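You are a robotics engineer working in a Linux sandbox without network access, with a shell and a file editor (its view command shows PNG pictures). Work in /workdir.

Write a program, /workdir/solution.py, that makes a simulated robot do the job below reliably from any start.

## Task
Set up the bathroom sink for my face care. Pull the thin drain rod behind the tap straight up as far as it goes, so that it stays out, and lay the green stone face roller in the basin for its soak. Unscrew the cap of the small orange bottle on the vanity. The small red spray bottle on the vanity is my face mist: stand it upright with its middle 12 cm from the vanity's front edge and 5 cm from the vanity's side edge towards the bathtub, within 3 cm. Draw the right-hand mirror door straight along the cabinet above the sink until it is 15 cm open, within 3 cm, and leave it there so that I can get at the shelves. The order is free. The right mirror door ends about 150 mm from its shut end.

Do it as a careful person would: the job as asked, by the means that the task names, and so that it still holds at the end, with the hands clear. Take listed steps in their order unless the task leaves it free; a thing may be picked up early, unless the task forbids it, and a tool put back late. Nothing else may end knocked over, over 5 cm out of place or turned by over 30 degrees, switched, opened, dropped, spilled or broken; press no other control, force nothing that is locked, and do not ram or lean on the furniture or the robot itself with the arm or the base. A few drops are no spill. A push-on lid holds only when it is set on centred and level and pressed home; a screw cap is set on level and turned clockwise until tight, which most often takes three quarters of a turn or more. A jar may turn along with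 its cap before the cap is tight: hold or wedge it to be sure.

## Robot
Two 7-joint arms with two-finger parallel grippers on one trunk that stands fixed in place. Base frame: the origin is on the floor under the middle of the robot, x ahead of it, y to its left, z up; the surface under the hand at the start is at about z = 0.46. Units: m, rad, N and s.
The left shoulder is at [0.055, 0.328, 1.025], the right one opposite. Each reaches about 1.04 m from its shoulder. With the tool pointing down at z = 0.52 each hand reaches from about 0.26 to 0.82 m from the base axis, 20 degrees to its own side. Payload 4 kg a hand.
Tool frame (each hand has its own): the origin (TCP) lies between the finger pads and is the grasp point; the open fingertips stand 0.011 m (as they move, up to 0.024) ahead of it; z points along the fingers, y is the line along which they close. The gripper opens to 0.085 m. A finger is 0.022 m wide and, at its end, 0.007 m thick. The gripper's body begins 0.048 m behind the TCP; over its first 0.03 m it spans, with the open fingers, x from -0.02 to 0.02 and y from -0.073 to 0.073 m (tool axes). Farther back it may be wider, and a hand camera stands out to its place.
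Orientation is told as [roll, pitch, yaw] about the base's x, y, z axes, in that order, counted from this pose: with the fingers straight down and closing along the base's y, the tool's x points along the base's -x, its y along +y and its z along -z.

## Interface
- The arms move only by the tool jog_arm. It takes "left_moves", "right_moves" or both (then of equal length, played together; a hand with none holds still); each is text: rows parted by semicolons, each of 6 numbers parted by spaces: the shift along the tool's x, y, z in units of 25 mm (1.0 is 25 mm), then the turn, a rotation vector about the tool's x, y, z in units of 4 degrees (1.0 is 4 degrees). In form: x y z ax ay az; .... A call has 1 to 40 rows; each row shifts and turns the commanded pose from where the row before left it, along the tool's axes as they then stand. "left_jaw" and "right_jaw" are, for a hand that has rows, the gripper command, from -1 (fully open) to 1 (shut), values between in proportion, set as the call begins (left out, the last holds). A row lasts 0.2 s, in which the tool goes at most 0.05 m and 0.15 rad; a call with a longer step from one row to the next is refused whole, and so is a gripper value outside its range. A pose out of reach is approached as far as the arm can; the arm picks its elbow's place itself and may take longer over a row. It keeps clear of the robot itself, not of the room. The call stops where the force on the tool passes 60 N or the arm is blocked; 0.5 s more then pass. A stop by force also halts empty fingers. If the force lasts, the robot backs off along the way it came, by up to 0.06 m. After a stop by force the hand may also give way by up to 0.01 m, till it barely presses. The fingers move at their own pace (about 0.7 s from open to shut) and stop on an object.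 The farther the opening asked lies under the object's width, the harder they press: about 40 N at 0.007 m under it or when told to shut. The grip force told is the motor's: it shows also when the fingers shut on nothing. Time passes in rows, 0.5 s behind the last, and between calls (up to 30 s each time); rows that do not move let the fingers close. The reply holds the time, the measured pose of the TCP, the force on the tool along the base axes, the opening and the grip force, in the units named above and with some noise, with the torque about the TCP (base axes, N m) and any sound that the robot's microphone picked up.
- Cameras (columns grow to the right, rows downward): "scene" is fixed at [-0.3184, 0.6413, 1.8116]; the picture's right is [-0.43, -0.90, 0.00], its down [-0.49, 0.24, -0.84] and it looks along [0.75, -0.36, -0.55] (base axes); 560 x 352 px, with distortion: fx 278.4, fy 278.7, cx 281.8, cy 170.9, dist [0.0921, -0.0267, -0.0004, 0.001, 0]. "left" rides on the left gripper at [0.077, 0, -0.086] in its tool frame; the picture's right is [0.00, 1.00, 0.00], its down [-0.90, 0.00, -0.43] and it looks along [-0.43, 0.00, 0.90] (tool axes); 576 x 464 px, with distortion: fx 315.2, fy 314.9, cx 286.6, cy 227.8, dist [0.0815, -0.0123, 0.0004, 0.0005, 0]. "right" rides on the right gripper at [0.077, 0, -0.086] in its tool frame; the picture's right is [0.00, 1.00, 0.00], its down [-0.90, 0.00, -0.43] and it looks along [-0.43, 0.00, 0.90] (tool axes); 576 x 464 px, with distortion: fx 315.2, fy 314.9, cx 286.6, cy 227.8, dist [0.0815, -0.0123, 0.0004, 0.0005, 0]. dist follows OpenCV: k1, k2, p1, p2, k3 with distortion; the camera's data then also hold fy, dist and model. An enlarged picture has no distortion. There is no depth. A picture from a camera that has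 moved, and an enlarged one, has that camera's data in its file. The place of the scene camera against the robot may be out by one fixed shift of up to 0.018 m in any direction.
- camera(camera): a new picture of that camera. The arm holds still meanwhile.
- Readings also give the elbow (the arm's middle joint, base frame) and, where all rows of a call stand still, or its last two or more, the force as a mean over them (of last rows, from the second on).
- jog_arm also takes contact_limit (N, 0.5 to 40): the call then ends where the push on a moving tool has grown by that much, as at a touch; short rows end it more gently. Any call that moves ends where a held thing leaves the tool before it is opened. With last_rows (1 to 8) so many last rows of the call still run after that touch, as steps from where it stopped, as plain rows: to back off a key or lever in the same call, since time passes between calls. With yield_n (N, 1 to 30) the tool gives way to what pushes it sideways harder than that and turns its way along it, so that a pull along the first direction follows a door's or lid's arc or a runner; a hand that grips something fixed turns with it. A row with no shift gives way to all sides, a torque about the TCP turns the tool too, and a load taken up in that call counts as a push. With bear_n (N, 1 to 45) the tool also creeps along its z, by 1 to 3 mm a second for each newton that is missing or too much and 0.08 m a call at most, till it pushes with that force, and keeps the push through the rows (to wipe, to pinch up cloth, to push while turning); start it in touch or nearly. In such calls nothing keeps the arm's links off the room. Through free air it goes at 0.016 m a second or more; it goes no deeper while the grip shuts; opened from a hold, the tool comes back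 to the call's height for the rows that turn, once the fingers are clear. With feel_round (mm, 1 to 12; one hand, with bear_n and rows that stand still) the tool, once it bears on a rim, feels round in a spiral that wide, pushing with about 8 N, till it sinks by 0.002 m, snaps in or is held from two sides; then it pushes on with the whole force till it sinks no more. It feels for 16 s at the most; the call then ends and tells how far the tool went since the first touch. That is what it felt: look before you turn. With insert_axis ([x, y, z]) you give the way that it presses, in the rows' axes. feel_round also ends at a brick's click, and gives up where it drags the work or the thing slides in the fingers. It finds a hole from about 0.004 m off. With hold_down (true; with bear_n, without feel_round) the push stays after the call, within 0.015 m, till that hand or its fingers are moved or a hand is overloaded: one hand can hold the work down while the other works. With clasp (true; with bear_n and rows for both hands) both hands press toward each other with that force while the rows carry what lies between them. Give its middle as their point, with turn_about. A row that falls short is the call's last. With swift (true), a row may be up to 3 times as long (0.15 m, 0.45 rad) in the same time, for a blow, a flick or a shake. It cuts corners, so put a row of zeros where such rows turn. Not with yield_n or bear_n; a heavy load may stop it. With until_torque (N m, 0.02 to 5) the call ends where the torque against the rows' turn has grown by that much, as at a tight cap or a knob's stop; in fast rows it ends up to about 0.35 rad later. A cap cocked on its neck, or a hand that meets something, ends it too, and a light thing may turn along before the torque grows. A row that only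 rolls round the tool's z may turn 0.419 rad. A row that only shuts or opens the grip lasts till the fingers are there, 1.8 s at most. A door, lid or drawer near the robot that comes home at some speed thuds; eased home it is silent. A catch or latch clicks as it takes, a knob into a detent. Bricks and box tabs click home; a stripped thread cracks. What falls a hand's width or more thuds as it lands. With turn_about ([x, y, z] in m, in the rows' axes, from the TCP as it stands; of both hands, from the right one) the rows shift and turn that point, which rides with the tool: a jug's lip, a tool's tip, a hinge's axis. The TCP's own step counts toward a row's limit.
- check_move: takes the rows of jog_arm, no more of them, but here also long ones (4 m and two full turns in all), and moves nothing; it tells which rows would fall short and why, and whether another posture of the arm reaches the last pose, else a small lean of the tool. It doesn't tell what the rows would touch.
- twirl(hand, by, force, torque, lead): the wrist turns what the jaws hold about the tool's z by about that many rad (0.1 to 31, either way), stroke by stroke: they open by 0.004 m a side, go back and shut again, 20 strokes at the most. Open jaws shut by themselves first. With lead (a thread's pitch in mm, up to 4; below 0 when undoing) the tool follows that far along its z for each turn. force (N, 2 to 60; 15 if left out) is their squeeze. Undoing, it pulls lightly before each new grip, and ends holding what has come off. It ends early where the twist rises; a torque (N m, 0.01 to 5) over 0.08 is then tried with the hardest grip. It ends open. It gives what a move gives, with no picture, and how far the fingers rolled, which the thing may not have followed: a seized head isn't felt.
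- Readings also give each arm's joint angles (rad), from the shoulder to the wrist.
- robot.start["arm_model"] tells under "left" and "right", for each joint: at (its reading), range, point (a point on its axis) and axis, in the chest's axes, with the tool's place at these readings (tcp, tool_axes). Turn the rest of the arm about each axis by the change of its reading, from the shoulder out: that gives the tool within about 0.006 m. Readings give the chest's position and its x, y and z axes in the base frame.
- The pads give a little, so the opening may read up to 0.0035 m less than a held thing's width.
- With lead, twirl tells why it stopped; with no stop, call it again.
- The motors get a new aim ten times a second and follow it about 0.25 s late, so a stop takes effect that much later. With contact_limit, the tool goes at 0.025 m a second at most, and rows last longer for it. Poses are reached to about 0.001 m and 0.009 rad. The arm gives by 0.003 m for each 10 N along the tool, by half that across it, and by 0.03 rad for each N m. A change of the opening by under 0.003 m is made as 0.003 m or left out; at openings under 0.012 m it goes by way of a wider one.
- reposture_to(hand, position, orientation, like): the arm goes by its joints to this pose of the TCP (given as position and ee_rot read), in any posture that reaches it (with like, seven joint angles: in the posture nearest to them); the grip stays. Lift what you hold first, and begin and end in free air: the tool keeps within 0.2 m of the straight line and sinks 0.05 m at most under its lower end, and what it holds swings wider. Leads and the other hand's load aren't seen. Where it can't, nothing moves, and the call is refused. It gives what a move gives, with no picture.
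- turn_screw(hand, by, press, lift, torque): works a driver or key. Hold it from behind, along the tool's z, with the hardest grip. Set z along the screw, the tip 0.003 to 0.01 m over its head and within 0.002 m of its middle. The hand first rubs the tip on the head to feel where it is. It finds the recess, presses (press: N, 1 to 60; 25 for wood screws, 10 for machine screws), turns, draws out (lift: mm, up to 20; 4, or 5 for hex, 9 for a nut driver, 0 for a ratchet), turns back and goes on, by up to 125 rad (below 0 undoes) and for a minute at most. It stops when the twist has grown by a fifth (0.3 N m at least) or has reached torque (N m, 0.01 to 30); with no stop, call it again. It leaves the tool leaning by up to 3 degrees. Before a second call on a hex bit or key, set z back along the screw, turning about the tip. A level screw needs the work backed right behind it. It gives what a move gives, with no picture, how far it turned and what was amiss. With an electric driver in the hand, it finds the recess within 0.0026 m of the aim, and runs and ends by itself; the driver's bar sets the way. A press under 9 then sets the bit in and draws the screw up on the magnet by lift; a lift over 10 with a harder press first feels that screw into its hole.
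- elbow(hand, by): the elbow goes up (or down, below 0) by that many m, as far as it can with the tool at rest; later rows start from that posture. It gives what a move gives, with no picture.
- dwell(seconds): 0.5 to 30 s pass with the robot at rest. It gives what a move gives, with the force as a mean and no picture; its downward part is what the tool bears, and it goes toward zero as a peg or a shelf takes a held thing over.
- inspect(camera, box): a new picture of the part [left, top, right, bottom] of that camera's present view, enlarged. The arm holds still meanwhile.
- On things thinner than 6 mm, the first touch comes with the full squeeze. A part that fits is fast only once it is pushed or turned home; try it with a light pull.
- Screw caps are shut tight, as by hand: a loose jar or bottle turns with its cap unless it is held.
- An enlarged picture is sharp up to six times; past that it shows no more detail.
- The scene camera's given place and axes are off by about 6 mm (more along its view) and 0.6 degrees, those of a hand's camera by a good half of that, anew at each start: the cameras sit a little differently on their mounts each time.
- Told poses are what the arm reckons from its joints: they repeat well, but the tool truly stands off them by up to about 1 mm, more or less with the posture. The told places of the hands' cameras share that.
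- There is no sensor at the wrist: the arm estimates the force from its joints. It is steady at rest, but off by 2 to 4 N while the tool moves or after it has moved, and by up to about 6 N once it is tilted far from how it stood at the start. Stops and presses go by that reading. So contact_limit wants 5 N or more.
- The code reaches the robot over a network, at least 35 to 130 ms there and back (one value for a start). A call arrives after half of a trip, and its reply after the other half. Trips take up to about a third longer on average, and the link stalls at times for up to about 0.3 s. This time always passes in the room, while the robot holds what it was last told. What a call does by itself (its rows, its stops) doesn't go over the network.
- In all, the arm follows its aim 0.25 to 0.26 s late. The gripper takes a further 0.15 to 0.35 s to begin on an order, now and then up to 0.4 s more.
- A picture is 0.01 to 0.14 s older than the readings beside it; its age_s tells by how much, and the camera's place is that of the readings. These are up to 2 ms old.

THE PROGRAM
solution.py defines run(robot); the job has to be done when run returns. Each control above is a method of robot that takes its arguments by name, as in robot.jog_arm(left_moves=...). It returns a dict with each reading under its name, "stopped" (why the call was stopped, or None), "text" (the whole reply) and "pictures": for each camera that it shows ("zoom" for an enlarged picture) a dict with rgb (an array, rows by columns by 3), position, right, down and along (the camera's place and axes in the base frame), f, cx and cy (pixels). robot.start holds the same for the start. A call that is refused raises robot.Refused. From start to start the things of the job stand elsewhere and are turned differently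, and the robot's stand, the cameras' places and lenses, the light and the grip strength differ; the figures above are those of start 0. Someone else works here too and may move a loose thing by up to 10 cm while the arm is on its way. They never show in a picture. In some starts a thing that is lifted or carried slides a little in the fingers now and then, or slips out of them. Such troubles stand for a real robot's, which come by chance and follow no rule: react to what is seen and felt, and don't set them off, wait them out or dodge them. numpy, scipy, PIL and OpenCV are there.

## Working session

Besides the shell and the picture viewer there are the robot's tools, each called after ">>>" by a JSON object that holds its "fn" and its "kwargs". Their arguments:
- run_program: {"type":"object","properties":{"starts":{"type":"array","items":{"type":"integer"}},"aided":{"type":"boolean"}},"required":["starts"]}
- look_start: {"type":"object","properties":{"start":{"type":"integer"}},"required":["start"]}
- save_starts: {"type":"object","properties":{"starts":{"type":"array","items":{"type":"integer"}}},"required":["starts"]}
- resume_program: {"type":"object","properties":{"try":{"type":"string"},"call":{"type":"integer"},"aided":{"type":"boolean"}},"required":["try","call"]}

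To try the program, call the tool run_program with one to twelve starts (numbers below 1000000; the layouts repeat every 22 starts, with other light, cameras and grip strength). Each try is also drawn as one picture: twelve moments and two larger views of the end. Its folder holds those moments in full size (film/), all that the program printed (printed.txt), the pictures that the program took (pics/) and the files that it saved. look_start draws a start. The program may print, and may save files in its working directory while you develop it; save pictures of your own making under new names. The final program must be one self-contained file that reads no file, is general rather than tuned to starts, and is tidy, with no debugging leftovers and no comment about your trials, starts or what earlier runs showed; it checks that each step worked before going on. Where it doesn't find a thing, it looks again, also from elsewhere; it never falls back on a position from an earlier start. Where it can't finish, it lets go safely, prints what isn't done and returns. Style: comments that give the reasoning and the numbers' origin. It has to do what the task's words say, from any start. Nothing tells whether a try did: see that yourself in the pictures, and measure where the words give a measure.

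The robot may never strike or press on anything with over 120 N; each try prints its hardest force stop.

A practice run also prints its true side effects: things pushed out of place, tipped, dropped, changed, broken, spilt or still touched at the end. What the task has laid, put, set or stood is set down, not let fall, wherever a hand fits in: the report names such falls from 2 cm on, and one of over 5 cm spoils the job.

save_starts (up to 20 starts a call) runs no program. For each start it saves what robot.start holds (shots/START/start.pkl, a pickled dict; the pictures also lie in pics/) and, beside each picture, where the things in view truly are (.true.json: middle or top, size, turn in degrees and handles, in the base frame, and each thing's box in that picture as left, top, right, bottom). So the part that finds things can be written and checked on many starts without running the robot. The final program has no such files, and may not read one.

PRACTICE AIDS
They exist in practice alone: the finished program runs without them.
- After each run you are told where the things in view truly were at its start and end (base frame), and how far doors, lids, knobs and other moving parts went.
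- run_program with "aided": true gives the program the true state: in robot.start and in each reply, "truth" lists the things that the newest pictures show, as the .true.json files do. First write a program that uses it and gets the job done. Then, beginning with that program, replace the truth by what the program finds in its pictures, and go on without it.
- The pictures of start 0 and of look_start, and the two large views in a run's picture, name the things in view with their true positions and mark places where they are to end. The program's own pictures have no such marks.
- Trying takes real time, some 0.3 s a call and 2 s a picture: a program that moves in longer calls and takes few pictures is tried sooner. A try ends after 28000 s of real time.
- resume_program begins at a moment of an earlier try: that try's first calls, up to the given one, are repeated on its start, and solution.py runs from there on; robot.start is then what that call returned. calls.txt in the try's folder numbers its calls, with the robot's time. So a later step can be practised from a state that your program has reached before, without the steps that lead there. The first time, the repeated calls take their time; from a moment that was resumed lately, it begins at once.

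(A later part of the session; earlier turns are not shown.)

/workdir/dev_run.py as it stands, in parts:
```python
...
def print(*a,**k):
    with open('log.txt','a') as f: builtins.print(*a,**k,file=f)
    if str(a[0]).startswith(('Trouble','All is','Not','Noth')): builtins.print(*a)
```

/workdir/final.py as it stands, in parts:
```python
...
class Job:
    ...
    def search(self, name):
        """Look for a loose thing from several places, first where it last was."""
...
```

View /workdir/v/m.png

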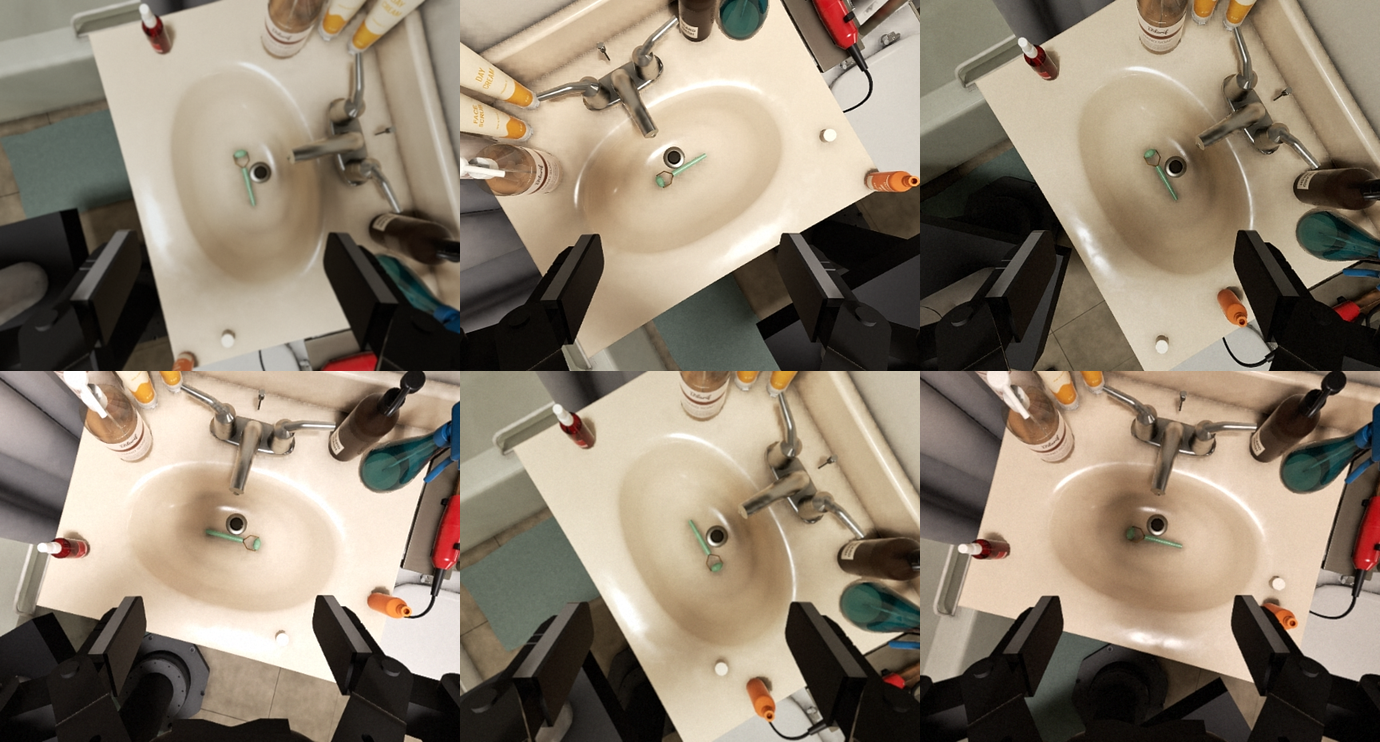

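```bash
cd /workdir; sed -n '/work spot/,$p' runs/048_start145/log.txt | cut -c1-200; grep -m3 'seen gel' runs/048_start145/log.txt; echo; for r in runs/048_* runs/045_* runs/039_*; do echo $r $(grep '^mount' $r/log.txt | awk '{printf "%.2f ", $NF}'); done
```

```text
work spot [-0.2229 -0.2967  0.829 ]
mount right [ 0.0019 -0.0005  0.0073  0.0005  0.001   0.001 ] 0.45774647887323944
   seen gel [-0.2288 -0.2974  0.829 ]
mount right [ 0.0031 -0.004   0.0009  0.0009  0.0008 -0.0002] 0.25757575757575757
   seen gel [-0.233  -0.2975  0.829 ]
   BACK OUT gel 1 False
   seen gel [-0.2259 -0.2985  0.829 ]
   seen gel [-0.2254 -0.298   0.829 ]
   seen gel [-0.225  -0.2972  0.829 ]
   seen gel [-0.2254 -0.2979  0.829 ]
   seen gel [-0.2258 -0.2985  0.829 ]
take gel bottle left 0.0328 [-1.7956  2.5032 -5.6   ] [-0.4877 -0.8398 -0.2384] [-0.1157 -0.2085  0.9711]
mount right [-0.     -0.0052 -0.0017  0.0014 -0.0001 -0.0007] 0.7786885245901639
   seen gel [-0.2274 -0.3005  0.829 ]
take cap right 0.0229 [-0.8998  0.1016 -1.1   ] [-0.    -0.005 -1.   ] [-1.      0.0008  0.    ]
  lifted -0.0001 [-0.2278 -0.2992  0.9327] [-1.5004 -0.1974 -8.    ] [-0.2004 -0.1996  0.7   ] 0.0224 0.0325
   feel 0.9388 0.9389 0.0
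   feel 0.9359 0.9369 0.0224
   feel 0.9387 0.9379 0.0
   feel 0.9389 0.9374 0.0
   feel 0.9357 0.9369 0.0224
rim 0.007 0.0224 [-0.2268 -0.2988  0.9357] [-0.1009 -0.4998  0.8   ]
  pressed 0.0224 [-0.2266 -0.2985  0.9356] [-0.2072 -4.0996 19.7   ] 0.0125
  pressed 0.0224 [-0.2264 -0.2984  0.9354] [-1.5131 -7.3973 30.7   ] 0.0187
  pressed 0.0224 [-0.2259 -0.2982  0.9339] [-1.815  -8.4968 34.1   ] 0.021
  turned 0.0224 [-0.2269 -0.2977  0.9345] [-1.5108 -6.0973 34.1   ] []
take cap right 0.0224 [ 0.1995 -0.3004 -1.6   ] [-0.    -0.005 -1.   ] [-1.      0.0018  0.    ]
  lifted 0.0001 [-0.2272 -0.2998  0.9317] [ 0.2016  0.8996 -9.6   ] [-0.1     0.0002  1.4   ] 0.0224 0.0325
take cap right 0.0229 [-0.8002 -0.0986  0.2   ] [-0.    -0.002 -1.   ] [-1.      0.0038  0.    ]
  lifted 0.006 [-0.2275 -0.3     0.9351] [-1.9005 -0.2966 -2.3   ] [-0.0988  0.7002 -4.1   ] 0.0229 0.0325
set down True [-0.0003  0.0004  0.0095] [ 0.0019  1.1    -1.6   ] 0.0229
   seen gel [-0.2254 -0.2981  0.829 ]
   seen mist [-0.1202  0.2749  0.829 ]
All is done.
   seen gel [-0.2229 -0.2967  0.829 ]
   seen gel [-0.2288 -0.2974  0.829 ]
   seen gel [-0.233  -0.2975  0.829 ]

runs/048_start111 0.91
runs/048_start119 0.86
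runs/048_start122 0.86
runs/048_start123 0.41
runs/048_start133 0.90
runs/048_start136 0.67 0.79 0.90
runs/048_start141 0.85
runs/048_start144 0.87
runs/048_start145 0.46 0.26 0.78
runs/048_start146 0.81
runs/048_start147 0.86
runs/048_start152 0.77 0.80 0.87
runs/045_start102 0.91
runs/045_start108 0.90
runs/045_start21 0.43
runs/045_start89 0.87
runs/039_start101 0.47
runs/039_start102
runs/039_start105 0.72 0.76 0.76 0.69 0.46
runs/039_start108
runs/039_start88 0.61 0.70 0.69 0.73 0.70
runs/039_start89 0.87
runs/039_start90 0.78 0.74 0.74 0.80
runs/039_start91 0.74 0.79 0.76 0.67 0.68
runs/039_start92 1.00
runs/039_start93 0.86
runs/039_start94 0.87
runs/039_start95 0.90
```

```bash
cd /workdir; cat final.sh; python3 -m pyflakes final.py 2>&1 | head; awk 'length>100' final.py | head; wc -l final.py; python3 - <<'E'
import ast,re
s=open('/workdir/final.py').read();t=ast.parse(s)
names=[n.name for n in ast.walk(t) if isinstance(n,(ast.FunctionDef,ast.ClassDef))]+[x.id for n in t.body if isinstance(n,ast.Assign) for tg in n.targets for x in ast.walk(tg) if isinstance(x,ast.Name)]
print([n for n in names if len(re.findall(r'\b'+n+r'\b',s))<2])
print([l for l in s.split('\n') if re.search(r'DEBUG|open\(|print\(|start \d|run \d|trial|earlier',l)])
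E
grep -h 'BACK OUT' runs/0*/log.txt | sort | uniq -c; sed -n '/^# -* geometry/,/^# -* seeing/p' final.py | head -140
```

```text
#!/bin/sh
# the finished program: the sources without the debugging lines
cat src/[a-g]_*.py | grep -v '^ *if DEBUG' > final.py
python3.13: No module named pyflakes
1898 final.py
['run']
['        def misses(trial):', '                                   in zip(traced, outlines(guess + trial * spread))])', '        def costs(trial):', '            scaled = misses(trial) / scale', '            return np.r_[np.sign(scaled) * np.sqrt(np.log1p(scaled ** 2)) * scale, 2 * trial]', '            print(f"Trouble with {what}: {trouble}.")', '        print("Nothing is done: the vanity wasn\'t found.")', '    print(f"Not done: {\', \'.join(undone)}." if undone else "All is done.")']
      1    BACK OUT gel 0 True
      1    BACK OUT gel 1 False
     10    BACK OUT gel 4 True
      2    BACK OUT mist 3 True
      1    BACK OUT mist 4 True
      1    BACK OUT roller 0 False
      1    BACK OUT roller 2 True
      4    BACK OUT roller 4 True
# -------------------------------------------------------------- geometry ----

def about_z(angle):
    return Rotation.from_rotvec(angle * UP).as_matrix()


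def pose(place, axes):
    """A 4 x 4 pose from a place and the axes as columns."""
    matrix = np.eye(4)
    matrix[:3, :3], matrix[:3, 3] = axes, place
    return matrix


def level_pose(x, y, turn):
    return pose([x, y, 0.0], about_z(turn))


def moved(frame, points):
    return np.asarray(points, float) @ frame[:3, :3].T + frame[:3, 3]


def heading_of(direction):
    return np.degrees(np.arctan2(direction[1], direction[0]))


def degrees_between(a, b):
    """The shorter turn from heading a to heading b."""
    return (b - a + 180) % 360 - 180


def spot_of(place):
    return place[:3, 3]


def shifted(tool, shift):
    result = np.array(tool)
    result[..., :3, 3] += shift
    return result


def backed(tool, distance):
    """The pose drawn back along the fingers."""
    return shifted(tool, -distance * tool[:3, 2])


def swung(tool, point, degrees):
    """The pose turned about the vertical through a point, anticlockwise from above."""
    turn = about_z(np.radians(degrees))
    return pose(point + turn @ (tool[:3, 3] - point), turn @ tool[:3, :3])


def rolled(tool, degrees):
    return swung(tool, tool[:3, 3], degrees)


def aimed(heading, dip, camera_up=True):
    """Tool axes with the fingers pointing along a heading and dip degrees down.

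    The fingers close level; the camera (tool x) lies above or below them.
    """
    heading, dip = np.radians([heading, dip])
    ahead = np.array([np.cos(heading), np.sin(heading), 0.0])
    z = ahead * np.cos(dip) - UP * np.sin(dip)
    x = (ahead * np.sin(dip) + UP * np.cos(dip)) * (1 if camera_up else -1)
    return np.column_stack([x, np.cross(z, x), z])


def gap_between(start, end):
    """The shift and the rotation vector, in the outer frame, from poses to poses."""
    turn = Rotation.from_matrix(end[..., :3, :3] @ np.swapaxes(start[..., :3, :3], -1, -2))
    return end[..., :3, 3] - start[..., :3, 3], turn.as_rotvec()


def straight_way(start, end, step, turn_step):
    """Evenly spaced poses from just after start to end."""
    shift, turn = gap_between(start, end)
    count = max(1, int(np.ceil(max(np.linalg.norm(shift, axis=-1).max() / step,
                                   np.linalg.norm(turn, axis=-1).max() / turn_step) - 1e-6)))
    way = []
    for share in np.arange(1, count + 1) / count:
        between = shifted(start, share * shift)
        between[..., :3, :3] = Rotation.from_rotvec(share * turn).as_matrix() @ start[..., :3, :3]
        way.append(between)
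    return way


def box_distances(points, boxes):
    """Signed distances (..., boxes) of points from boxes."""
    return _solid_distance([np.maximum(boxes[:, 2 * k] - points[..., k, None],
                                       points[..., k, None] - boxes[:, 2 * k + 1])
                            for k in range(3)])


def cylinder_distances(points, cylinders):
    x, y, radius, foot, top = cylinders.T
    return _solid_distance([np.hypot(points[..., 0, None] - x, points[..., 1, None] - y) - radius,
                            np.maximum(foot - points[..., 2, None], points[..., 2, None] - top)])


def _solid_distance(beyond):
    outside = np.sqrt(sum(np.maximum(part, 0) ** 2 for part in beyond))
    return outside + np.minimum(np.maximum.reduce(beyond), 0)


def basin_radius(points):
    """0 at the basin's middle, 1 on its rim."""
    return np.linalg.norm((np.asarray(points)[..., :2] - BASIN_MIDDLE) / BASIN_HALF, axis=-1)


def surface_height(points):
    """The height of the top, or of the basin's wall where that is least steep (at the front)."""
    return np.minimum(BASIN_FLOOR + (TOP - BASIN_FLOOR) * basin_radius(points) ** 2.5, TOP)


def vanity_distance(points):
    """Distance from the vanity: a block with half an ellipsoid taken out of it."""
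    block = box_distances(points, np.array([(FRONT, 0.4, RACK_SIDE, TUB_SIDE, 0.0, TOP)]))[..., 0]
    depth = TOP - BASIN_FLOOR
    below = np.maximum(TOP - points[..., 2], 0) / depth
    hollow = (1 - np.hypot(basin_radius(points), below)) * depth
    return np.where(hollow > 0, np.hypot(hollow, np.maximum(block, 0)), np.maximum(block, hollow))


# ---------------------------------------------------------------- seeing ----
```

```bash
cd /workdir; cat src/d_plan.py
```

```text
# -------------------------------------------------------------- planning ----

FULL_OPENING = 0.085
CAMERA_IN_TOOL = np.array([0.077, 0.0, -0.086])
CAMERA_DIP = 25.5       # degrees by which a hand camera looks towards its fingers
FREE_MARGIN = 0.025     # clearance on the way from one piece of work to the next
JOINT_MARGIN = 0.12     # kept from the joints' ends, where the arm leaves its line
ELBOW_LEAN = 0.9        # reposture_to finds a posture only with the elbow so near its highest
LINK_SLACK = 0.02       # added to the links' radii: the arm picks its elbow's place
# Spheres on the upper arm and on the forearm: share of the link's length, radius.
UPPER_ARM = np.array([(0.0, 0.065), (0.25, 0.055), (0.5, 0.05), (0.75, 0.055), (1.0, 0.07)])
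FOREARM = np.array([(0.25, 0.055), (0.5, 0.045), (0.75, 0.045), (1.0, 0.055)])
LINKS = len(UPPER_ARM) + len(FOREARM)
PADS = slice(LINKS, LINKS + 12)     # the hand's first spheres are its finger pads
SAFE_HEIGHT = TOP + 0.13            # above the small things, wherever they stand


def tip_lead(width):
    """How far the fingertips stand ahead of the TCP: they swing on 0.057 m links."""
    return np.sqrt(0.0571 ** 2 - (width / 2 - 0.0049) ** 2) - 0.032


def hand_spheres(width):
    """Spheres (x, y, z, radius; tool frame) that fill out a hand, from its side views."""
    tip, face = tip_lead(width), width / 2
    knuckle = np.array([0.0, 0.052 + 0.06 * width, -0.068 - 0.15 * width, 0.015])
    heel = np.array([0.0, face + 0.018, tip - 0.049, 0.015])
    finger = [(x, face + 0.0035, tip - 0.004, 0.004) for x in (-0.007, 0.007)]
    finger += [(x, face + 0.007, tip - back, 0.0075) for x in (-0.004, 0.004)
               for back in (0.013, 0.028)]
    finger += [(x, 0.7 * face + 0.011, tip - 0.062, 0.009) for x in (-0.012, 0.012)]
    finger += [heel, (heel + knuckle) / 2, knuckle,
               (0.0, 0.018, -0.071, 0.023),         # palm
               (-0.044, 0.008, -0.095, 0.012),      # connector box
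               (0.06, 0.03, -0.153, 0.018)]         # the wrist's sensor bar
    middle = [(0.0, 0.0, -0.069, 0.022), (0.06, 0.0, -0.153, 0.018),
              (0.083, 0.0, -0.1, 0.018), (0.055, 0.0, -0.113, 0.01)]        # camera, its stalk
    middle += [(0.0, 0.0, -back, 0.04) for back in (0.125, 0.155, 0.185, 0.22, 0.255)]
    pairs = np.array(finger)[:, None] * [(1, 1, 1, 1), (1, -1, 1, 1)]
    return np.vstack([pairs.reshape(-1, 4), middle])


class Arm:
    """Kinematics of one arm for many postures at once, in the frame of `root`."""

    def __init__(self, model, root):
        self.root = root
        self.rest = np.array(model["at"])
        self.low, self.high = np.array(model["range"]).T
        self.points = np.array(model["point"])
        self.axes = np.array(model["axis"])
        self.axes /= np.linalg.norm(self.axes, axis=1, keepdims=True)
        self.crosses = np.cross(np.eye(3), self.axes[:, None])
        tool_axes = Rotation.from_matrix(np.transpose(model["tool_axes"])).as_matrix()
        self.tool = pose(model["tcp"], tool_axes)

    @property
    def shoulder(self):
        return moved(self.root, self.points[1])

    def forward(self, joints):
        """The tool's poses, and a point on each joint's axis with that axis."""
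        angles = (np.atleast_2d(joints) - self.rest)[..., None, None]
        turns = (np.eye(3) + np.sin(angles) * self.crosses
                 + (1 - np.cos(angles)) * (self.crosses @ self.crosses))
        turn, shift = self.root[None, :3, :3], self.root[None, :3, 3]
        points, axes = np.empty((2, len(angles), 7, 3))
        for k in range(7):
            points[:, k], axes[:, k] = turn @ self.points[k] + shift, turn @ self.axes[k]
            turn = turn @ turns[:, k]
            shift = points[:, k] - turn @ self.points[k]
        motion = np.tile(np.eye(4), (len(angles), 1, 1))
        motion[:, :3, :3], motion[:, :3, 3] = turn, shift
        return motion @ self.tool, points, axes

    def follow(self, joints, targets, rounds, damping=1e-4):
        """Go to the targets by least joint motion, which is how the real arm moves.

        Returns the postures and whether each has arrived.
        """
        for remaining in range(rounds, -1, -1):
            tools, points, axes = self.forward(joints)
            shift, turn = gap_between(tools, targets)
            miss = np.concatenate([shift, 0.3 * turn], axis=1)      # 0.3 m: wrist to TCP
            if not remaining:
                return joints, np.linalg.norm(miss, axis=1) < 0.002
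            rates = np.concatenate([np.cross(axes, tools[:, None, :3, 3] - points), 0.3 * axes], 2)
            gram = np.swapaxes(rates, 1, 2) @ rates + damping * np.eye(6)
            step = (rates @ np.linalg.solve(gram, miss[..., None]))[..., 0]
            joints = joints + step / np.maximum(1, np.abs(step).max(axis=1, keepdims=True) / 0.6)

    def solve(self, targets, rng, tries):
        """Postures for the targets from random beginnings, and each one's target."""
        wrists = targets[:, :3, 3] - 0.31 * targets[:, :3, 2]
        span = np.linalg.norm(wrists - self.shoulder, axis=1)
        # The links are 0.42 and 0.314 m long and the elbow bends by 2.53 at most.
        index = np.repeat(np.flatnonzero((span > 0.25) & (span < 0.735)), tries)
        joints = rng.uniform(self.low, self.high, (len(index), 7))
        if not len(index):
            return joints, index
        joints[:, 3] = 1.5
        joints, _ = self.follow(joints, targets[index], 12, damping=3e-3)
        joints, arrived = self.follow(joints, targets[index], 4)
        joints = (joints + np.pi) % (2 * np.pi) - np.pi
        good = (arrived & (self.joint_room(joints) > JOINT_MARGIN)
                & (self.elbow_lean(joints) < ELBOW_LEAN))
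        return joints[good], index[good]

    def elbow_lean(self, joints):
        """The elbow's angle from the top of its circle round the line from shoulder to wrist."""
        points = self.forward(joints)[1]
        line = points[:, 5] - points[:, 1]
        actual, highest = np.cross(line, points[:, 3] - points[:, 1]), np.cross(line, UP)
        return np.arctan2(np.linalg.norm(np.cross(actual, highest), axis=1),
                          (actual * highest).sum(axis=1))

    def joint_room(self, joints):
        """How far the postures are from a joint's end or from the stretched arm."""
        room = np.minimum(joints - self.low, self.high - joints).min(axis=-1)
        return np.minimum(room, joints[..., 3] - 0.3)

    def spheres(self, joints, width):
        """Middles and radii of the spheres that fill out arm and hand."""
        tools, points, _ = self.forward(joints)
        shoulder, elbow, wrist = (points[:, k, None] for k in (1, 3, 5))
        hand = hand_spheres(width)
        middles = np.concatenate([
            shoulder + UPPER_ARM[:, :1] * (elbow - shoulder),
            elbow + FOREARM[:, :1] * (wrist - elbow),
            hand[:, :3] @ np.swapaxes(tools[:, :3, :3], 1, 2) + tools[:, None, :3, 3]], axis=1)
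        return middles, np.concatenate([UPPER_ARM[:, 1], FOREARM[:, 1], hand[:, 3]])


def sphere_gaps(middles, others, other_radii):
    """Each middle's distance from the nearest of the other spheres."""
    squares = ((middles ** 2).sum(-1)[..., None] + (others ** 2).sum(-1)[..., None, :]
               - 2 * middles @ np.swapaxes(others, -1, -2))
    return (np.sqrt(np.maximum(squares, 0)) - other_radii).min(axis=-1)


# A way to do a piece of work: the postures at the script's first and last pose.
Choice = namedtuple("Choice", "cost hand first last script legs")


def cheapest_first(choices):
    return sorted(choices, key=lambda choice: choice.cost)


class Planner:
    """Picks postures and ways that keep an arm clear of the room and of the robot."""

    def __init__(self, start):
        self.chest = pose(start["chest position"], np.transpose(start["chest axes"]))
        self.arms = {hand: Arm(start["arm_model"][hand], self.chest) for hand in HANDS}
        self.frame = np.eye(4)
        self.things = {}        # name of a loose thing -> its cylinders
        self.stands = {}        # hand -> its arm's joints and its opening
        self.rng = np.random.default_rng(0)

    def set_frame(self, frame):
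        self.frame = frame
        for arm in self.arms.values():
            arm.root = np.linalg.inv(frame) @ self.chest

    def room_distance(self, points, ignore=()):
        """Distance of points from all in the room but the names in ignore."""
        boxes = [box for name, box in ROOM_BOXES.items() if name not in ignore]
        cylinders = list(ROOM_CYLINDERS.values())
        cylinders += [part for name, parts in self.things.items() if name not in ignore
                      for part in parts]
        points = np.asarray(points, np.float32)
        distance = np.minimum(box_distances(points, np.float32(boxes)).min(axis=-1),
                              cylinder_distances(points, np.float32(cylinders)).min(axis=-1))
        return distance if "vanity" in ignore else np.minimum(distance, vanity_distance(points))

    def clearance(self, hand, joints, width, touch=(), ignore=()):
        """The least gap between the arm and anything else, for each posture.

        The finger pads may come near what touch names; what ignore names is left out.
        """
        arm, upper, wrist = self.arms[hand], slice(len(UPPER_ARM)), slice(LINKS - 1, None)
        middles, radii = arm.spheres(joints, width)
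        gaps = self.room_distance(middles, ignore)
        if touch:
            gaps[:, PADS] = self.room_distance(middles[:, PADS], ignore + touch)
        other = other_hand(hand)
        gaps = np.minimum.reduce([
            gaps, box_distances(moved(self.frame, middles), BODY_BOXES).min(axis=-1),
            sphere_gaps(middles, *self.arms[other].spheres(*self.stands[other]))])
        # The hand can fold back on its own upper arm and on the post under the shoulder.
        post = np.array([(*arm.shoulder[:2], 0.06, 0.0, arm.shoulder[2])])
        gaps[:, wrist] = np.minimum.reduce([
            gaps[:, wrist], cylinder_distances(middles[:, wrist], post)[..., 0],
            sphere_gaps(middles[:, wrist], middles[:, upper], radii[upper])])
        gaps[:, :LINKS] -= LINK_SLACK
        return (gaps - radii)[:, 1:].min(axis=1)        # the shoulder can't move

    def play(self, hand, firsts, scripts, costs, legs, least):
        """Play scripts (rows of poses) from postures; returns those that stay clear as choices.

        legs gives clearance()'s opening, touch and ignore from each pose to the next.
        Tight gaps and joints near their ends add to the costs.
        """
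        arm, joints, kept = self.arms[hand], firsts, np.arange(len(firsts))
        clear, room = np.full((2, len(firsts)), np.inf)
        for k, leg in enumerate(legs):
            if not len(kept):
                break
            for between in straight_way(scripts[:, k], scripts[:, k + 1], 0.015, 0.15):
                after, arrived = arm.follow(joints, between[kept], 2)
                clear = np.minimum(clear, self.clearance(hand, after, *leg))
                room = np.minimum(room, arm.joint_room(after))
                # A leap of a joint in one step means that the way passes a singularity.
                good = (arrived & (clear > least) & (room > JOINT_MARGIN)
                        & (np.abs(after - joints).max(axis=1) < 0.3))
                joints, kept, clear, room = after[good], kept[good], clear[good], room[good]
                if not len(kept):
                    break
        tight = 2 * ramp(clear, least + 0.012, least) + 2 * ramp(room, 0.4, JOINT_MARGIN)
        return [Choice(costs[k] + extra, hand, firsts[k], last, scripts[k], legs)
                for k, extra, last in zip(kept, tight, joints)]

    def rank(self, hand, options, legs, least=0.002):
        """Rank options, each a script of poses and a cost, for one hand.

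        Returns the choices that stay clear, the cheapest first.  Joint travel and a
        leaning elbow add to the cost.
        """
        if not options:
            return []
        arm, (now, _) = self.arms[hand], self.stands[hand]
        scripts = np.array([script for script, _ in options])
        joints, index = arm.solve(scripts[:, 0], self.rng,
                                  int(np.clip(6000 // len(options), 24, 200)))
        # Of postures that are nearly alike, one is enough.
        _, unique = np.unique(np.column_stack([index, np.round(joints / 0.7)]), axis=0,
                              return_index=True)
        joints, index = joints[unique], index[unique]
        travel = np.abs(joints - now)
        costs = (np.array([cost for _, cost in options])[index]
                 + ramp(arm.elbow_lean(joints), 0.5, 1.3)
                 + 0.1 * travel.max(axis=1, initial=0) + 0.03 * travel.sum(axis=1))
        order, ranked = np.argsort(costs), []
        for batch in (order[k:k + 400] for k in range(0, len(order), 400)):
            # The costs only rise from batch to batch, so a cheap choice can't be beaten.
            if ranked and ranked[0].cost < costs[batch[0]]:
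                break
            batch = batch[self.clearance(hand, joints[batch], legs[0][0]) > 0.01]
            ranked = cheapest_first(ranked + self.play(
                hand, joints[batch], scripts[index[batch]], costs[batch], legs, least))
        return ranked

    def rank_from_here(self, hand, options, legs, least=0.002):
        """Like rank, for scripts that go on from the arm's present posture."""
        if not options:
            return []
        now, _ = self.stands[hand]
        here = self.arms[hand].forward(now)[0][0]
        scripts = np.array([[here, *script] for script, _ in options])
        return cheapest_first(self.play(hand, np.tile(now, (len(options), 1)), scripts,
                                        np.array([cost for _, cost in options]), legs, least))

    def find_way(self, hand, goal, width):
        """Postures that lead clear of everything to the goal (RRT-connect), or None."""
        arm, (start, _) = self.arms[hand], self.stands[hand]
        ends = np.array([start, goal])

        def margins(joints):
            """The clearance, the TCP's distance from the loose things' layer, the elbow's room."""
            layer = np.array([(FRONT, BACK, RACK_SIDE, TUB_SIDE, 0.0, SAFE_HEIGHT)])
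            return np.column_stack([self.clearance(hand, joints, width),
                                    box_distances(arm.forward(joints)[0][:, :3, 3], layer),
                                    ELBOW_LEAN + 0.1 - arm.elbow_lean(joints)])

        at_ends = margins(ends) - [0.003, 0.01, 0.1]

        def clear_part(a, b):
            """The last posture that can be reached going straight from a to b."""
            way = np.linspace(a, b, 2 + int(np.abs(b - a).sum() / 0.06))
            # Near its ends the way may be as tight as they are.
            away = np.linalg.norm(way[:, None] - ends, axis=2)[..., None]
            needed = at_ends + away * [0.04, 0.08, 0.2]
            blocked = (margins(way) < np.minimum(needed.min(axis=1), FREE_MARGIN)).any(axis=1)
            return way[max(blocked.argmax() - 2, 0)] if blocked.any() else b

        def grow(tree, target):
            """Add the way from the tree's nearest posture towards the target."""
            near = min(tree, key=lambda way: np.abs(way[-1] - target).sum())
            tree.append(near + [clear_part(near[-1], target)])
            return tree[-1]

        trees, way = ([[start]], [[goal]]), None
        if clear_part(start, goal) is goal:
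            return [goal]
        for attempt in range(1200):
            side = attempt % 2
            target = start + self.rng.random() * (goal - start)
            target = target + self.rng.normal(0, 0.4 + attempt / 400, 7)
            here = grow(trees[side], np.clip(target, arm.low + 0.2, arm.high - 0.2))
            there = grow(trees[1 - side], here[-1])
            if there[-1] is here[-1]:
                way = (here + there[-2::-1])[::-1 if side else 1]
                break
        if way is None:
            return None
        for _ in range(40):     # cut corners between points picked along the way
            i, j = sorted(self.rng.choice(len(way) - 1, 2, replace=len(way) < 3))
            a, b = (way[k] + self.rng.random() * (way[k + 1] - way[k]) for k in (i, j))
            if i < j and clear_part(a, b) is b:
                way = way[:i + 1] + [a, b] + way[j + 1:]
        short = [0]
        while short[-1] < len(way) - 1:
            i = short[-1]
            short.append(next(j for j in range(len(way) - 1, i, -1)
                              if j == i + 1 or clear_part(way[i], way[j]) is way[j]))
        return [way[k] for k in short[1:]]


def other_hand(hand):
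    return HANDS[1 - HANDS.index(hand)]
```

>>> {"fn": "run_program", "kwargs": {"starts": [154,156,157,159,160,161,162,164,165,170,172,175]}}

```text
start 154: the program ran to its end; ended at 353 s after 229 calls; force stops 0; side effects: none; picture: runs/049_start154/film.png
truly, at the start (base frame, m): pop-up drain rod middle [0.746, 0.445, 0.879], slid to -0.0 (shut 0.0, open 0.02); jade face roller middle [0.375, 0.263, 0.838], turned 77.0 degrees; bathroom sink top [0.545, 0.432, 0.706], turned 0.0 degrees; right mirror door middle [0.707, 0.369, 1.505], slid to 0.0 (shut 0.0, open 0.27); travel shower gel middle [0.5, 0.155, 0.869], turned 23.0 degrees; face mist bottle middle [0.596, 0.715, 0.87], turned -70.0 degrees; vanity far corner top [0.42, 0.705, 0.829], turned 0.0 degrees; hair dryer switch middle [0.627, -0.343, 1.021], slid to 0.0 (shut 0.0, open 0.018); travel shower gel cap middle [0.5, 0.155, 0.907], turned 23.0 degrees; air freshener can middle [0.626, -0.268, 1.305], turned -89.0 degrees; hair dryer middle [0.638, -0.386, 1.005], turned -90.0 degrees; body lotion bottle middle [0.647, -0.441, 1.293], turned -80.0 degrees; mousse can middle [0.627, -0.201, 1.3], turned -101.0 degrees; fuchsia lipstick cap middle [0.635, -0.1, 1.02], turned 0.0 degrees; spray starch can middle [0.694, -0.265, 1.31], turned -92.0 degrees; water spray trigger middle [0.673, 0.185, 0.96], turned to -0.0 degrees (shut 0.0, open 22.0)
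truly, at the end (base frame, m): pop-up drain rod middle [0.746, 0.445, 0.899], slid to 0.02 (shut 0.0, open 0.02); jade face roller middle [0.527, 0.429, 0.718], turned 90.0 degrees; bathroom sink top [0.545, 0.432, 0.706], turned 0.0 degrees; right mirror door middle [0.707, 0.517, 1.505], slid to 0.1482 (shut 0.0, open 0.27); travel shower gel middle [0.5, 0.155, 0.869], turned 23.0 degrees; face mist bottle middle [0.428, 0.704, 0.87], turned -71.0 degrees; vanity far corner top [0.42, 0.705, 0.829], turned 0.0 degrees; hair dryer switch middle [0.627, -0.343, 1.021], slid to 0.0 (shut 0.0, open 0.018); air freshener can middle [0.626, -0.268, 1.305], turned -89.0 degrees; hair dryer middle [0.638, -0.386, 1.005], turned -90.0 degrees; body lotion bottle middle [0.647, -0.441, 1.293], turned -80.0 degrees; mousse can middle [0.627, -0.201, 1.3], turned -101.0 degrees; beard wash pump middle [0.733, 0.275, 0.997], slid to -0.0 (shut 0.0, open 0.014); hand soap pump middle [0.64, 0.653, 0.997], slid to -0.0 (shut 0.0, open 0.014); fuchsia lipstick cap middle [0.635, -0.1, 1.02], turned 0.0 degrees; spray starch can middle [0.694, -0.265, 1.31], turned -92.0 degrees
truly, parts that move: pop-up drain rod slides from 0 (shut) to 20 (open) mm: -0 at the start, -0 to 20 on the way, 20 at the end; right mirror door slides from 0 (shut) to 270 (open) mm: 0 at the start, 0 to 148.2 on the way, 148.2 at the end; hair dryer switch slides from 0 (shut) to 18 (open) mm: 0 at the start, 0 to 0 on the way, 0 at the end; water spray trigger turns from 0 (shut) to 22 (open) degrees: -0 at the start, -0 to -0 on the way, -0 at the end; beard wash pump slides from 0 (shut) to 14 (open) mm: -0 at the start, -0 to -0 on the way, -0 at the end; hand soap pump slides from 0 (shut) to 14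 (open) mm: -0 at the start, -0 to -0 on the way, -0 at the end; body lotion pump slides from 0 (shut) to 14 (open) mm: -0 at the start, -0 to -0 on the way, -0 at the end; face mist spray button slides from 0 (shut) to 5 (open) mm: -0 at the start, -0 to -0 on the way, -0 at the end
All is done.

start 156: the program ran to its end; ended at 575 s after 383 calls; force stops 0; side effects: none; picture: runs/049_start156/film.png
truly, at the start (base frame, m): pop-up drain rod middle [0.746, 0.445, 0.879], slid to -0.0 (shut 0.0, open 0.02); jade face roller middle [0.381, 0.261, 0.838], turned -80.0 degrees; bathroom sink top [0.545, 0.432, 0.706], turned 0.0 degrees; right mirror door middle [0.707, 0.369, 1.505], slid to 0.0 (shut 0.0, open 0.27); travel shower gel middle [0.463, 0.16, 0.869], turned -40.0 degrees; face mist bottle middle [0.596, 0.715, 0.87], turned -70.0 degrees; vanity far corner top [0.42, 0.705, 0.829], turned 0.0 degrees; hair dryer switch middle [0.627, -0.343, 1.021], slid to 0.0 (shut 0.0, open 0.018); travel shower gel cap middle [0.463, 0.16, 0.907], turned -40.0 degrees; hand sanitizer bottle middle [0.649, -0.352, 1.283], turned -80.0 degrees; air freshener can middle [0.626, -0.268, 1.305], turned -89.0 degrees; hair dryer middle [0.638, -0.386, 1.005], turned -90.0 degrees; body lotion bottle middle [0.647, -0.441, 1.293], turned -80.0 degrees; mousse can middle [0.627, -0.201, 1.3], turned -101.0 degrees; foot balm tube middle [0.624, -0.539, 1.282], turned -77.0 degrees; hand sanitizer pump middle [0.642, -0.354, 1.378], slid to -0.0 (shut 0.0, open 0.014)
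truly, at the end (base frame, m): pop-up drain rod middle [0.746, 0.445, 0.899], slid to 0.02 (shut 0.0, open 0.02); jade face roller middle [0.527, 0.434, 0.718], turned -90.0 degrees; bathroom sink top [0.545, 0.432, 0.706], turned 0.0 degrees; right mirror door middle [0.707, 0.521, 1.505], slid to 0.1521 (shut 0.0, open 0.27); travel shower gel middle [0.46, 0.16, 0.869], turned -22.0 degrees; face mist bottle middle [0.424, 0.704, 0.87], turned -70.0 degrees; vanity far corner top [0.42, 0.705, 0.829], turned 0.0 degrees; hair dryer switch middle [0.627, -0.343, 1.021], slid to 0.0 (shut 0.0, open 0.018); hand sanitizer bottle middle [0.649, -0.352, 1.283], turned -80.0 degrees; air freshener can middle [0.626, -0.268, 1.305], turned -89.0 degrees; hair dryer middle [0.638, -0.386, 1.005], turned -90.0 degrees; body lotion bottle middle [0.647, -0.441, 1.293], turned -80.0 degrees; mousse can middle [0.627, -0.201, 1.3], turned -101.0 degrees; travel shampoo middle [0.757, 0.348, 1.365], turned -99.0 degrees; foot balm tube middle [0.624, -0.539, 1.282], turned -77.0 degrees; beard wash pump middle [0.733, 0.275, 0.997], slid to -0.0 (shut 0.0, open 0.014)
truly, parts that move: pop-up drain rod slides from 0 (shut) to 20 (open) mm: -0 at the start, -0 to 20 on the way, 20 at the end; right mirror door slides from 0 (shut) to 270 (open) mm: 0 at the start, 0 to 152.1 on the way, 152.1 at the end; hair dryer switch slides from 0 (shut) to 18 (open) mm: 0 at the start, 0 to 0 on the way, 0 at the end; hand sanitizer pump slides from 0 (shut) to 14 (open) mm: -0 at the start, -0 to -0 on the way, -0 at the end; water spray trigger turns from 0 (shut) to 22 (open) degrees: -0 at the start, -0 to -0 on the way, -0 at the end; beard wash pump slides from 0 (shut) to 14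 (open) mm: -0 at the start, -0 to -0 on the way, -0 at the end; hand soap pump slides from 0 (shut) to 14 (open) mm: -0 at the start, -0 to -0 on the way, -0 at the end; body lotion pump slides from 0 (shut) to 14 (open) mm: -0 at the start, -0 to -0 on the way, -0 at the end
All is done.

start 157: the program ran to its end; ended at 359 s after 221 calls; force stops 0; side effects: none; picture: runs/049_start157/film.png
truly, at the start (base frame, m): pop-up drain rod middle [0.796, 0.445, 0.879], slid to -0.0 (shut 0.0, open 0.02); jade face roller middle [0.43, 0.237, 0.838], turned 90.0 degrees; bathroom sink top [0.595, 0.432, 0.706], turned 0.0 degrees; right mirror door middle [0.757, 0.369, 1.505], slid to 0.0 (shut 0.0, open 0.27); travel shower gel middle [0.5, 0.16, 0.869], turned 90.0 degrees; face mist bottle middle [0.646, 0.715, 0.87], turned -70.0 degrees; vanity far corner top [0.47, 0.705, 0.829], turned 0.0 degrees; travel shower gel cap middle [0.5, 0.16, 0.907], turned 90.0 degrees; air freshener can middle [0.676, -0.268, 1.305], turned -89.0 degrees; mousse can middle [0.677, -0.201, 1.3], turned -101.0 degrees; hair dryer middle [0.688, -0.386, 1.005], turned -90.0 degrees; body lotion bottle middle [0.697, -0.441, 1.293], turned -80.0 degrees; foot balm tube middle [0.674, -0.539, 1.282], turned -77.0 degrees; fuchsia lipstick cap middle [0.685, -0.1, 1.02], turned 0.0 degrees; water spray trigger middle [0.723, 0.185, 0.96], turned to -0.0 degrees (shut 0.0, open 22.0); spray starch can middle [0.744, -0.265, 1.31], turned -92.0 degrees
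truly, at the end (base frame, m): pop-up drain rod middle [0.796, 0.445, 0.899], slid to 0.02 (shut 0.0, open 0.02); jade face roller middle [0.576, 0.428, 0.718], turned 90.0 degrees; bathroom sink top [0.595, 0.432, 0.706], turned 0.0 degrees; right mirror door middle [0.757, 0.516, 1.505], slid to 0.1468 (shut 0.0, open 0.27); travel shower gel middle [0.5, 0.16, 0.869], turned 90.0 degrees; face mist bottle middle [0.478, 0.701, 0.87], turned -70.0 degrees; vanity far corner top [0.47, 0.705, 0.829], turned 0.0 degrees; beard wash pump middle [0.783, 0.275, 0.997], slid to -0.0 (shut 0.0, open 0.014); air freshener can middle [0.676, -0.268, 1.305], turned -89.0 degrees; hair dryer plug middle [0.845, 0.245, 1.156], turned -90.0 degrees; hand soap pump middle [0.69, 0.653, 0.997], slid to -0.0 (shut 0.0, open 0.014); mousse can middle [0.677, -0.201, 1.3], turned -101.0 degrees; hair dryer middle [0.688, -0.386, 1.005], turned -90.0 degrees; body lotion bottle middle [0.697, -0.441, 1.293], turned -80.0 degrees; curling iron plug middle [0.848, 0.245, 1.07], turned -90.0 degrees; cold sink handle middle [0.763, 0.384, 0.888], turned to 0.0 degrees (shut 0.0, open 70.0)
truly, parts that move: pop-up drain rod slides from 0 (shut) to 20 (open) mm: -0 at the start, -0 to 20 on the way, 20 at the end; right mirror door slides from 0 (shut) to 270 (open) mm: 0 at the start, 0 to 146.8 on the way, 146.8 at the end; water spray trigger turns from 0 (shut) to 22 (open) degrees: -0 at the start, -0 to -0 on the way, -0 at the end; beard wash pump slides from 0 (shut) to 14 (open) mm: -0 at the start, -0 to -0 on the way, -0 at the end; hand soap pump slides from 0 (shut) to 14 (open) mm: -0 at the start, -0 to -0 on the way, -0 at the end; cold sink handle turns from 0 (shut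) to 70 (open) degrees: 0 at the start, 0 to 0 on the way, 0 at the end; hot sink handle turns from 0 (shut) to 70 (open) degrees: 0 at the start, 0 to 0 on the way, 0 at the end; body lotion pump slides from 0 (shut) to 14 (open) mm: -0 at the start, -0 to -0 on the way, -0 at the end
All is done.

start 159: the program ran to its end; ended at 445 s after 301 calls; force stops 0; side effects: none; picture: runs/049_start159/film.png
truly, at the start (base frame, m): pop-up drain rod middle [0.779, 0.559, 0.879], slid to -0.0 (shut 0.0, open 0.02); jade face roller middle [0.621, 0.168, 0.838], turned 113.0 degrees; bathroom sink top [0.646, 0.408, 0.706], turned 45.0 degrees; right mirror door middle [0.805, 0.478, 1.505], slid to 0.0 (shut 0.0, open 0.27); travel shower gel middle [0.822, 0.174, 0.869], turned -24.0 degrees; face mist bottle middle [0.482, 0.644, 0.87], turned -25.0 degrees; vanity far corner top [0.364, 0.513, 0.829], turned 45.0 degrees; hand soap pump middle [0.557, 0.631, 0.997], slid to -0.0 (shut 0.0, open 0.014); face mist spray button middle [0.482, 0.644, 0.919], slid to -0.0 (shut 0.0, open 0.005); hand soap bottle middle [0.556, 0.641, 0.899], turned 5.0 degrees; body lotion pump middle [0.553, 0.717, 1.047], slid to -0.0 (shut 0.0, open 0.014)
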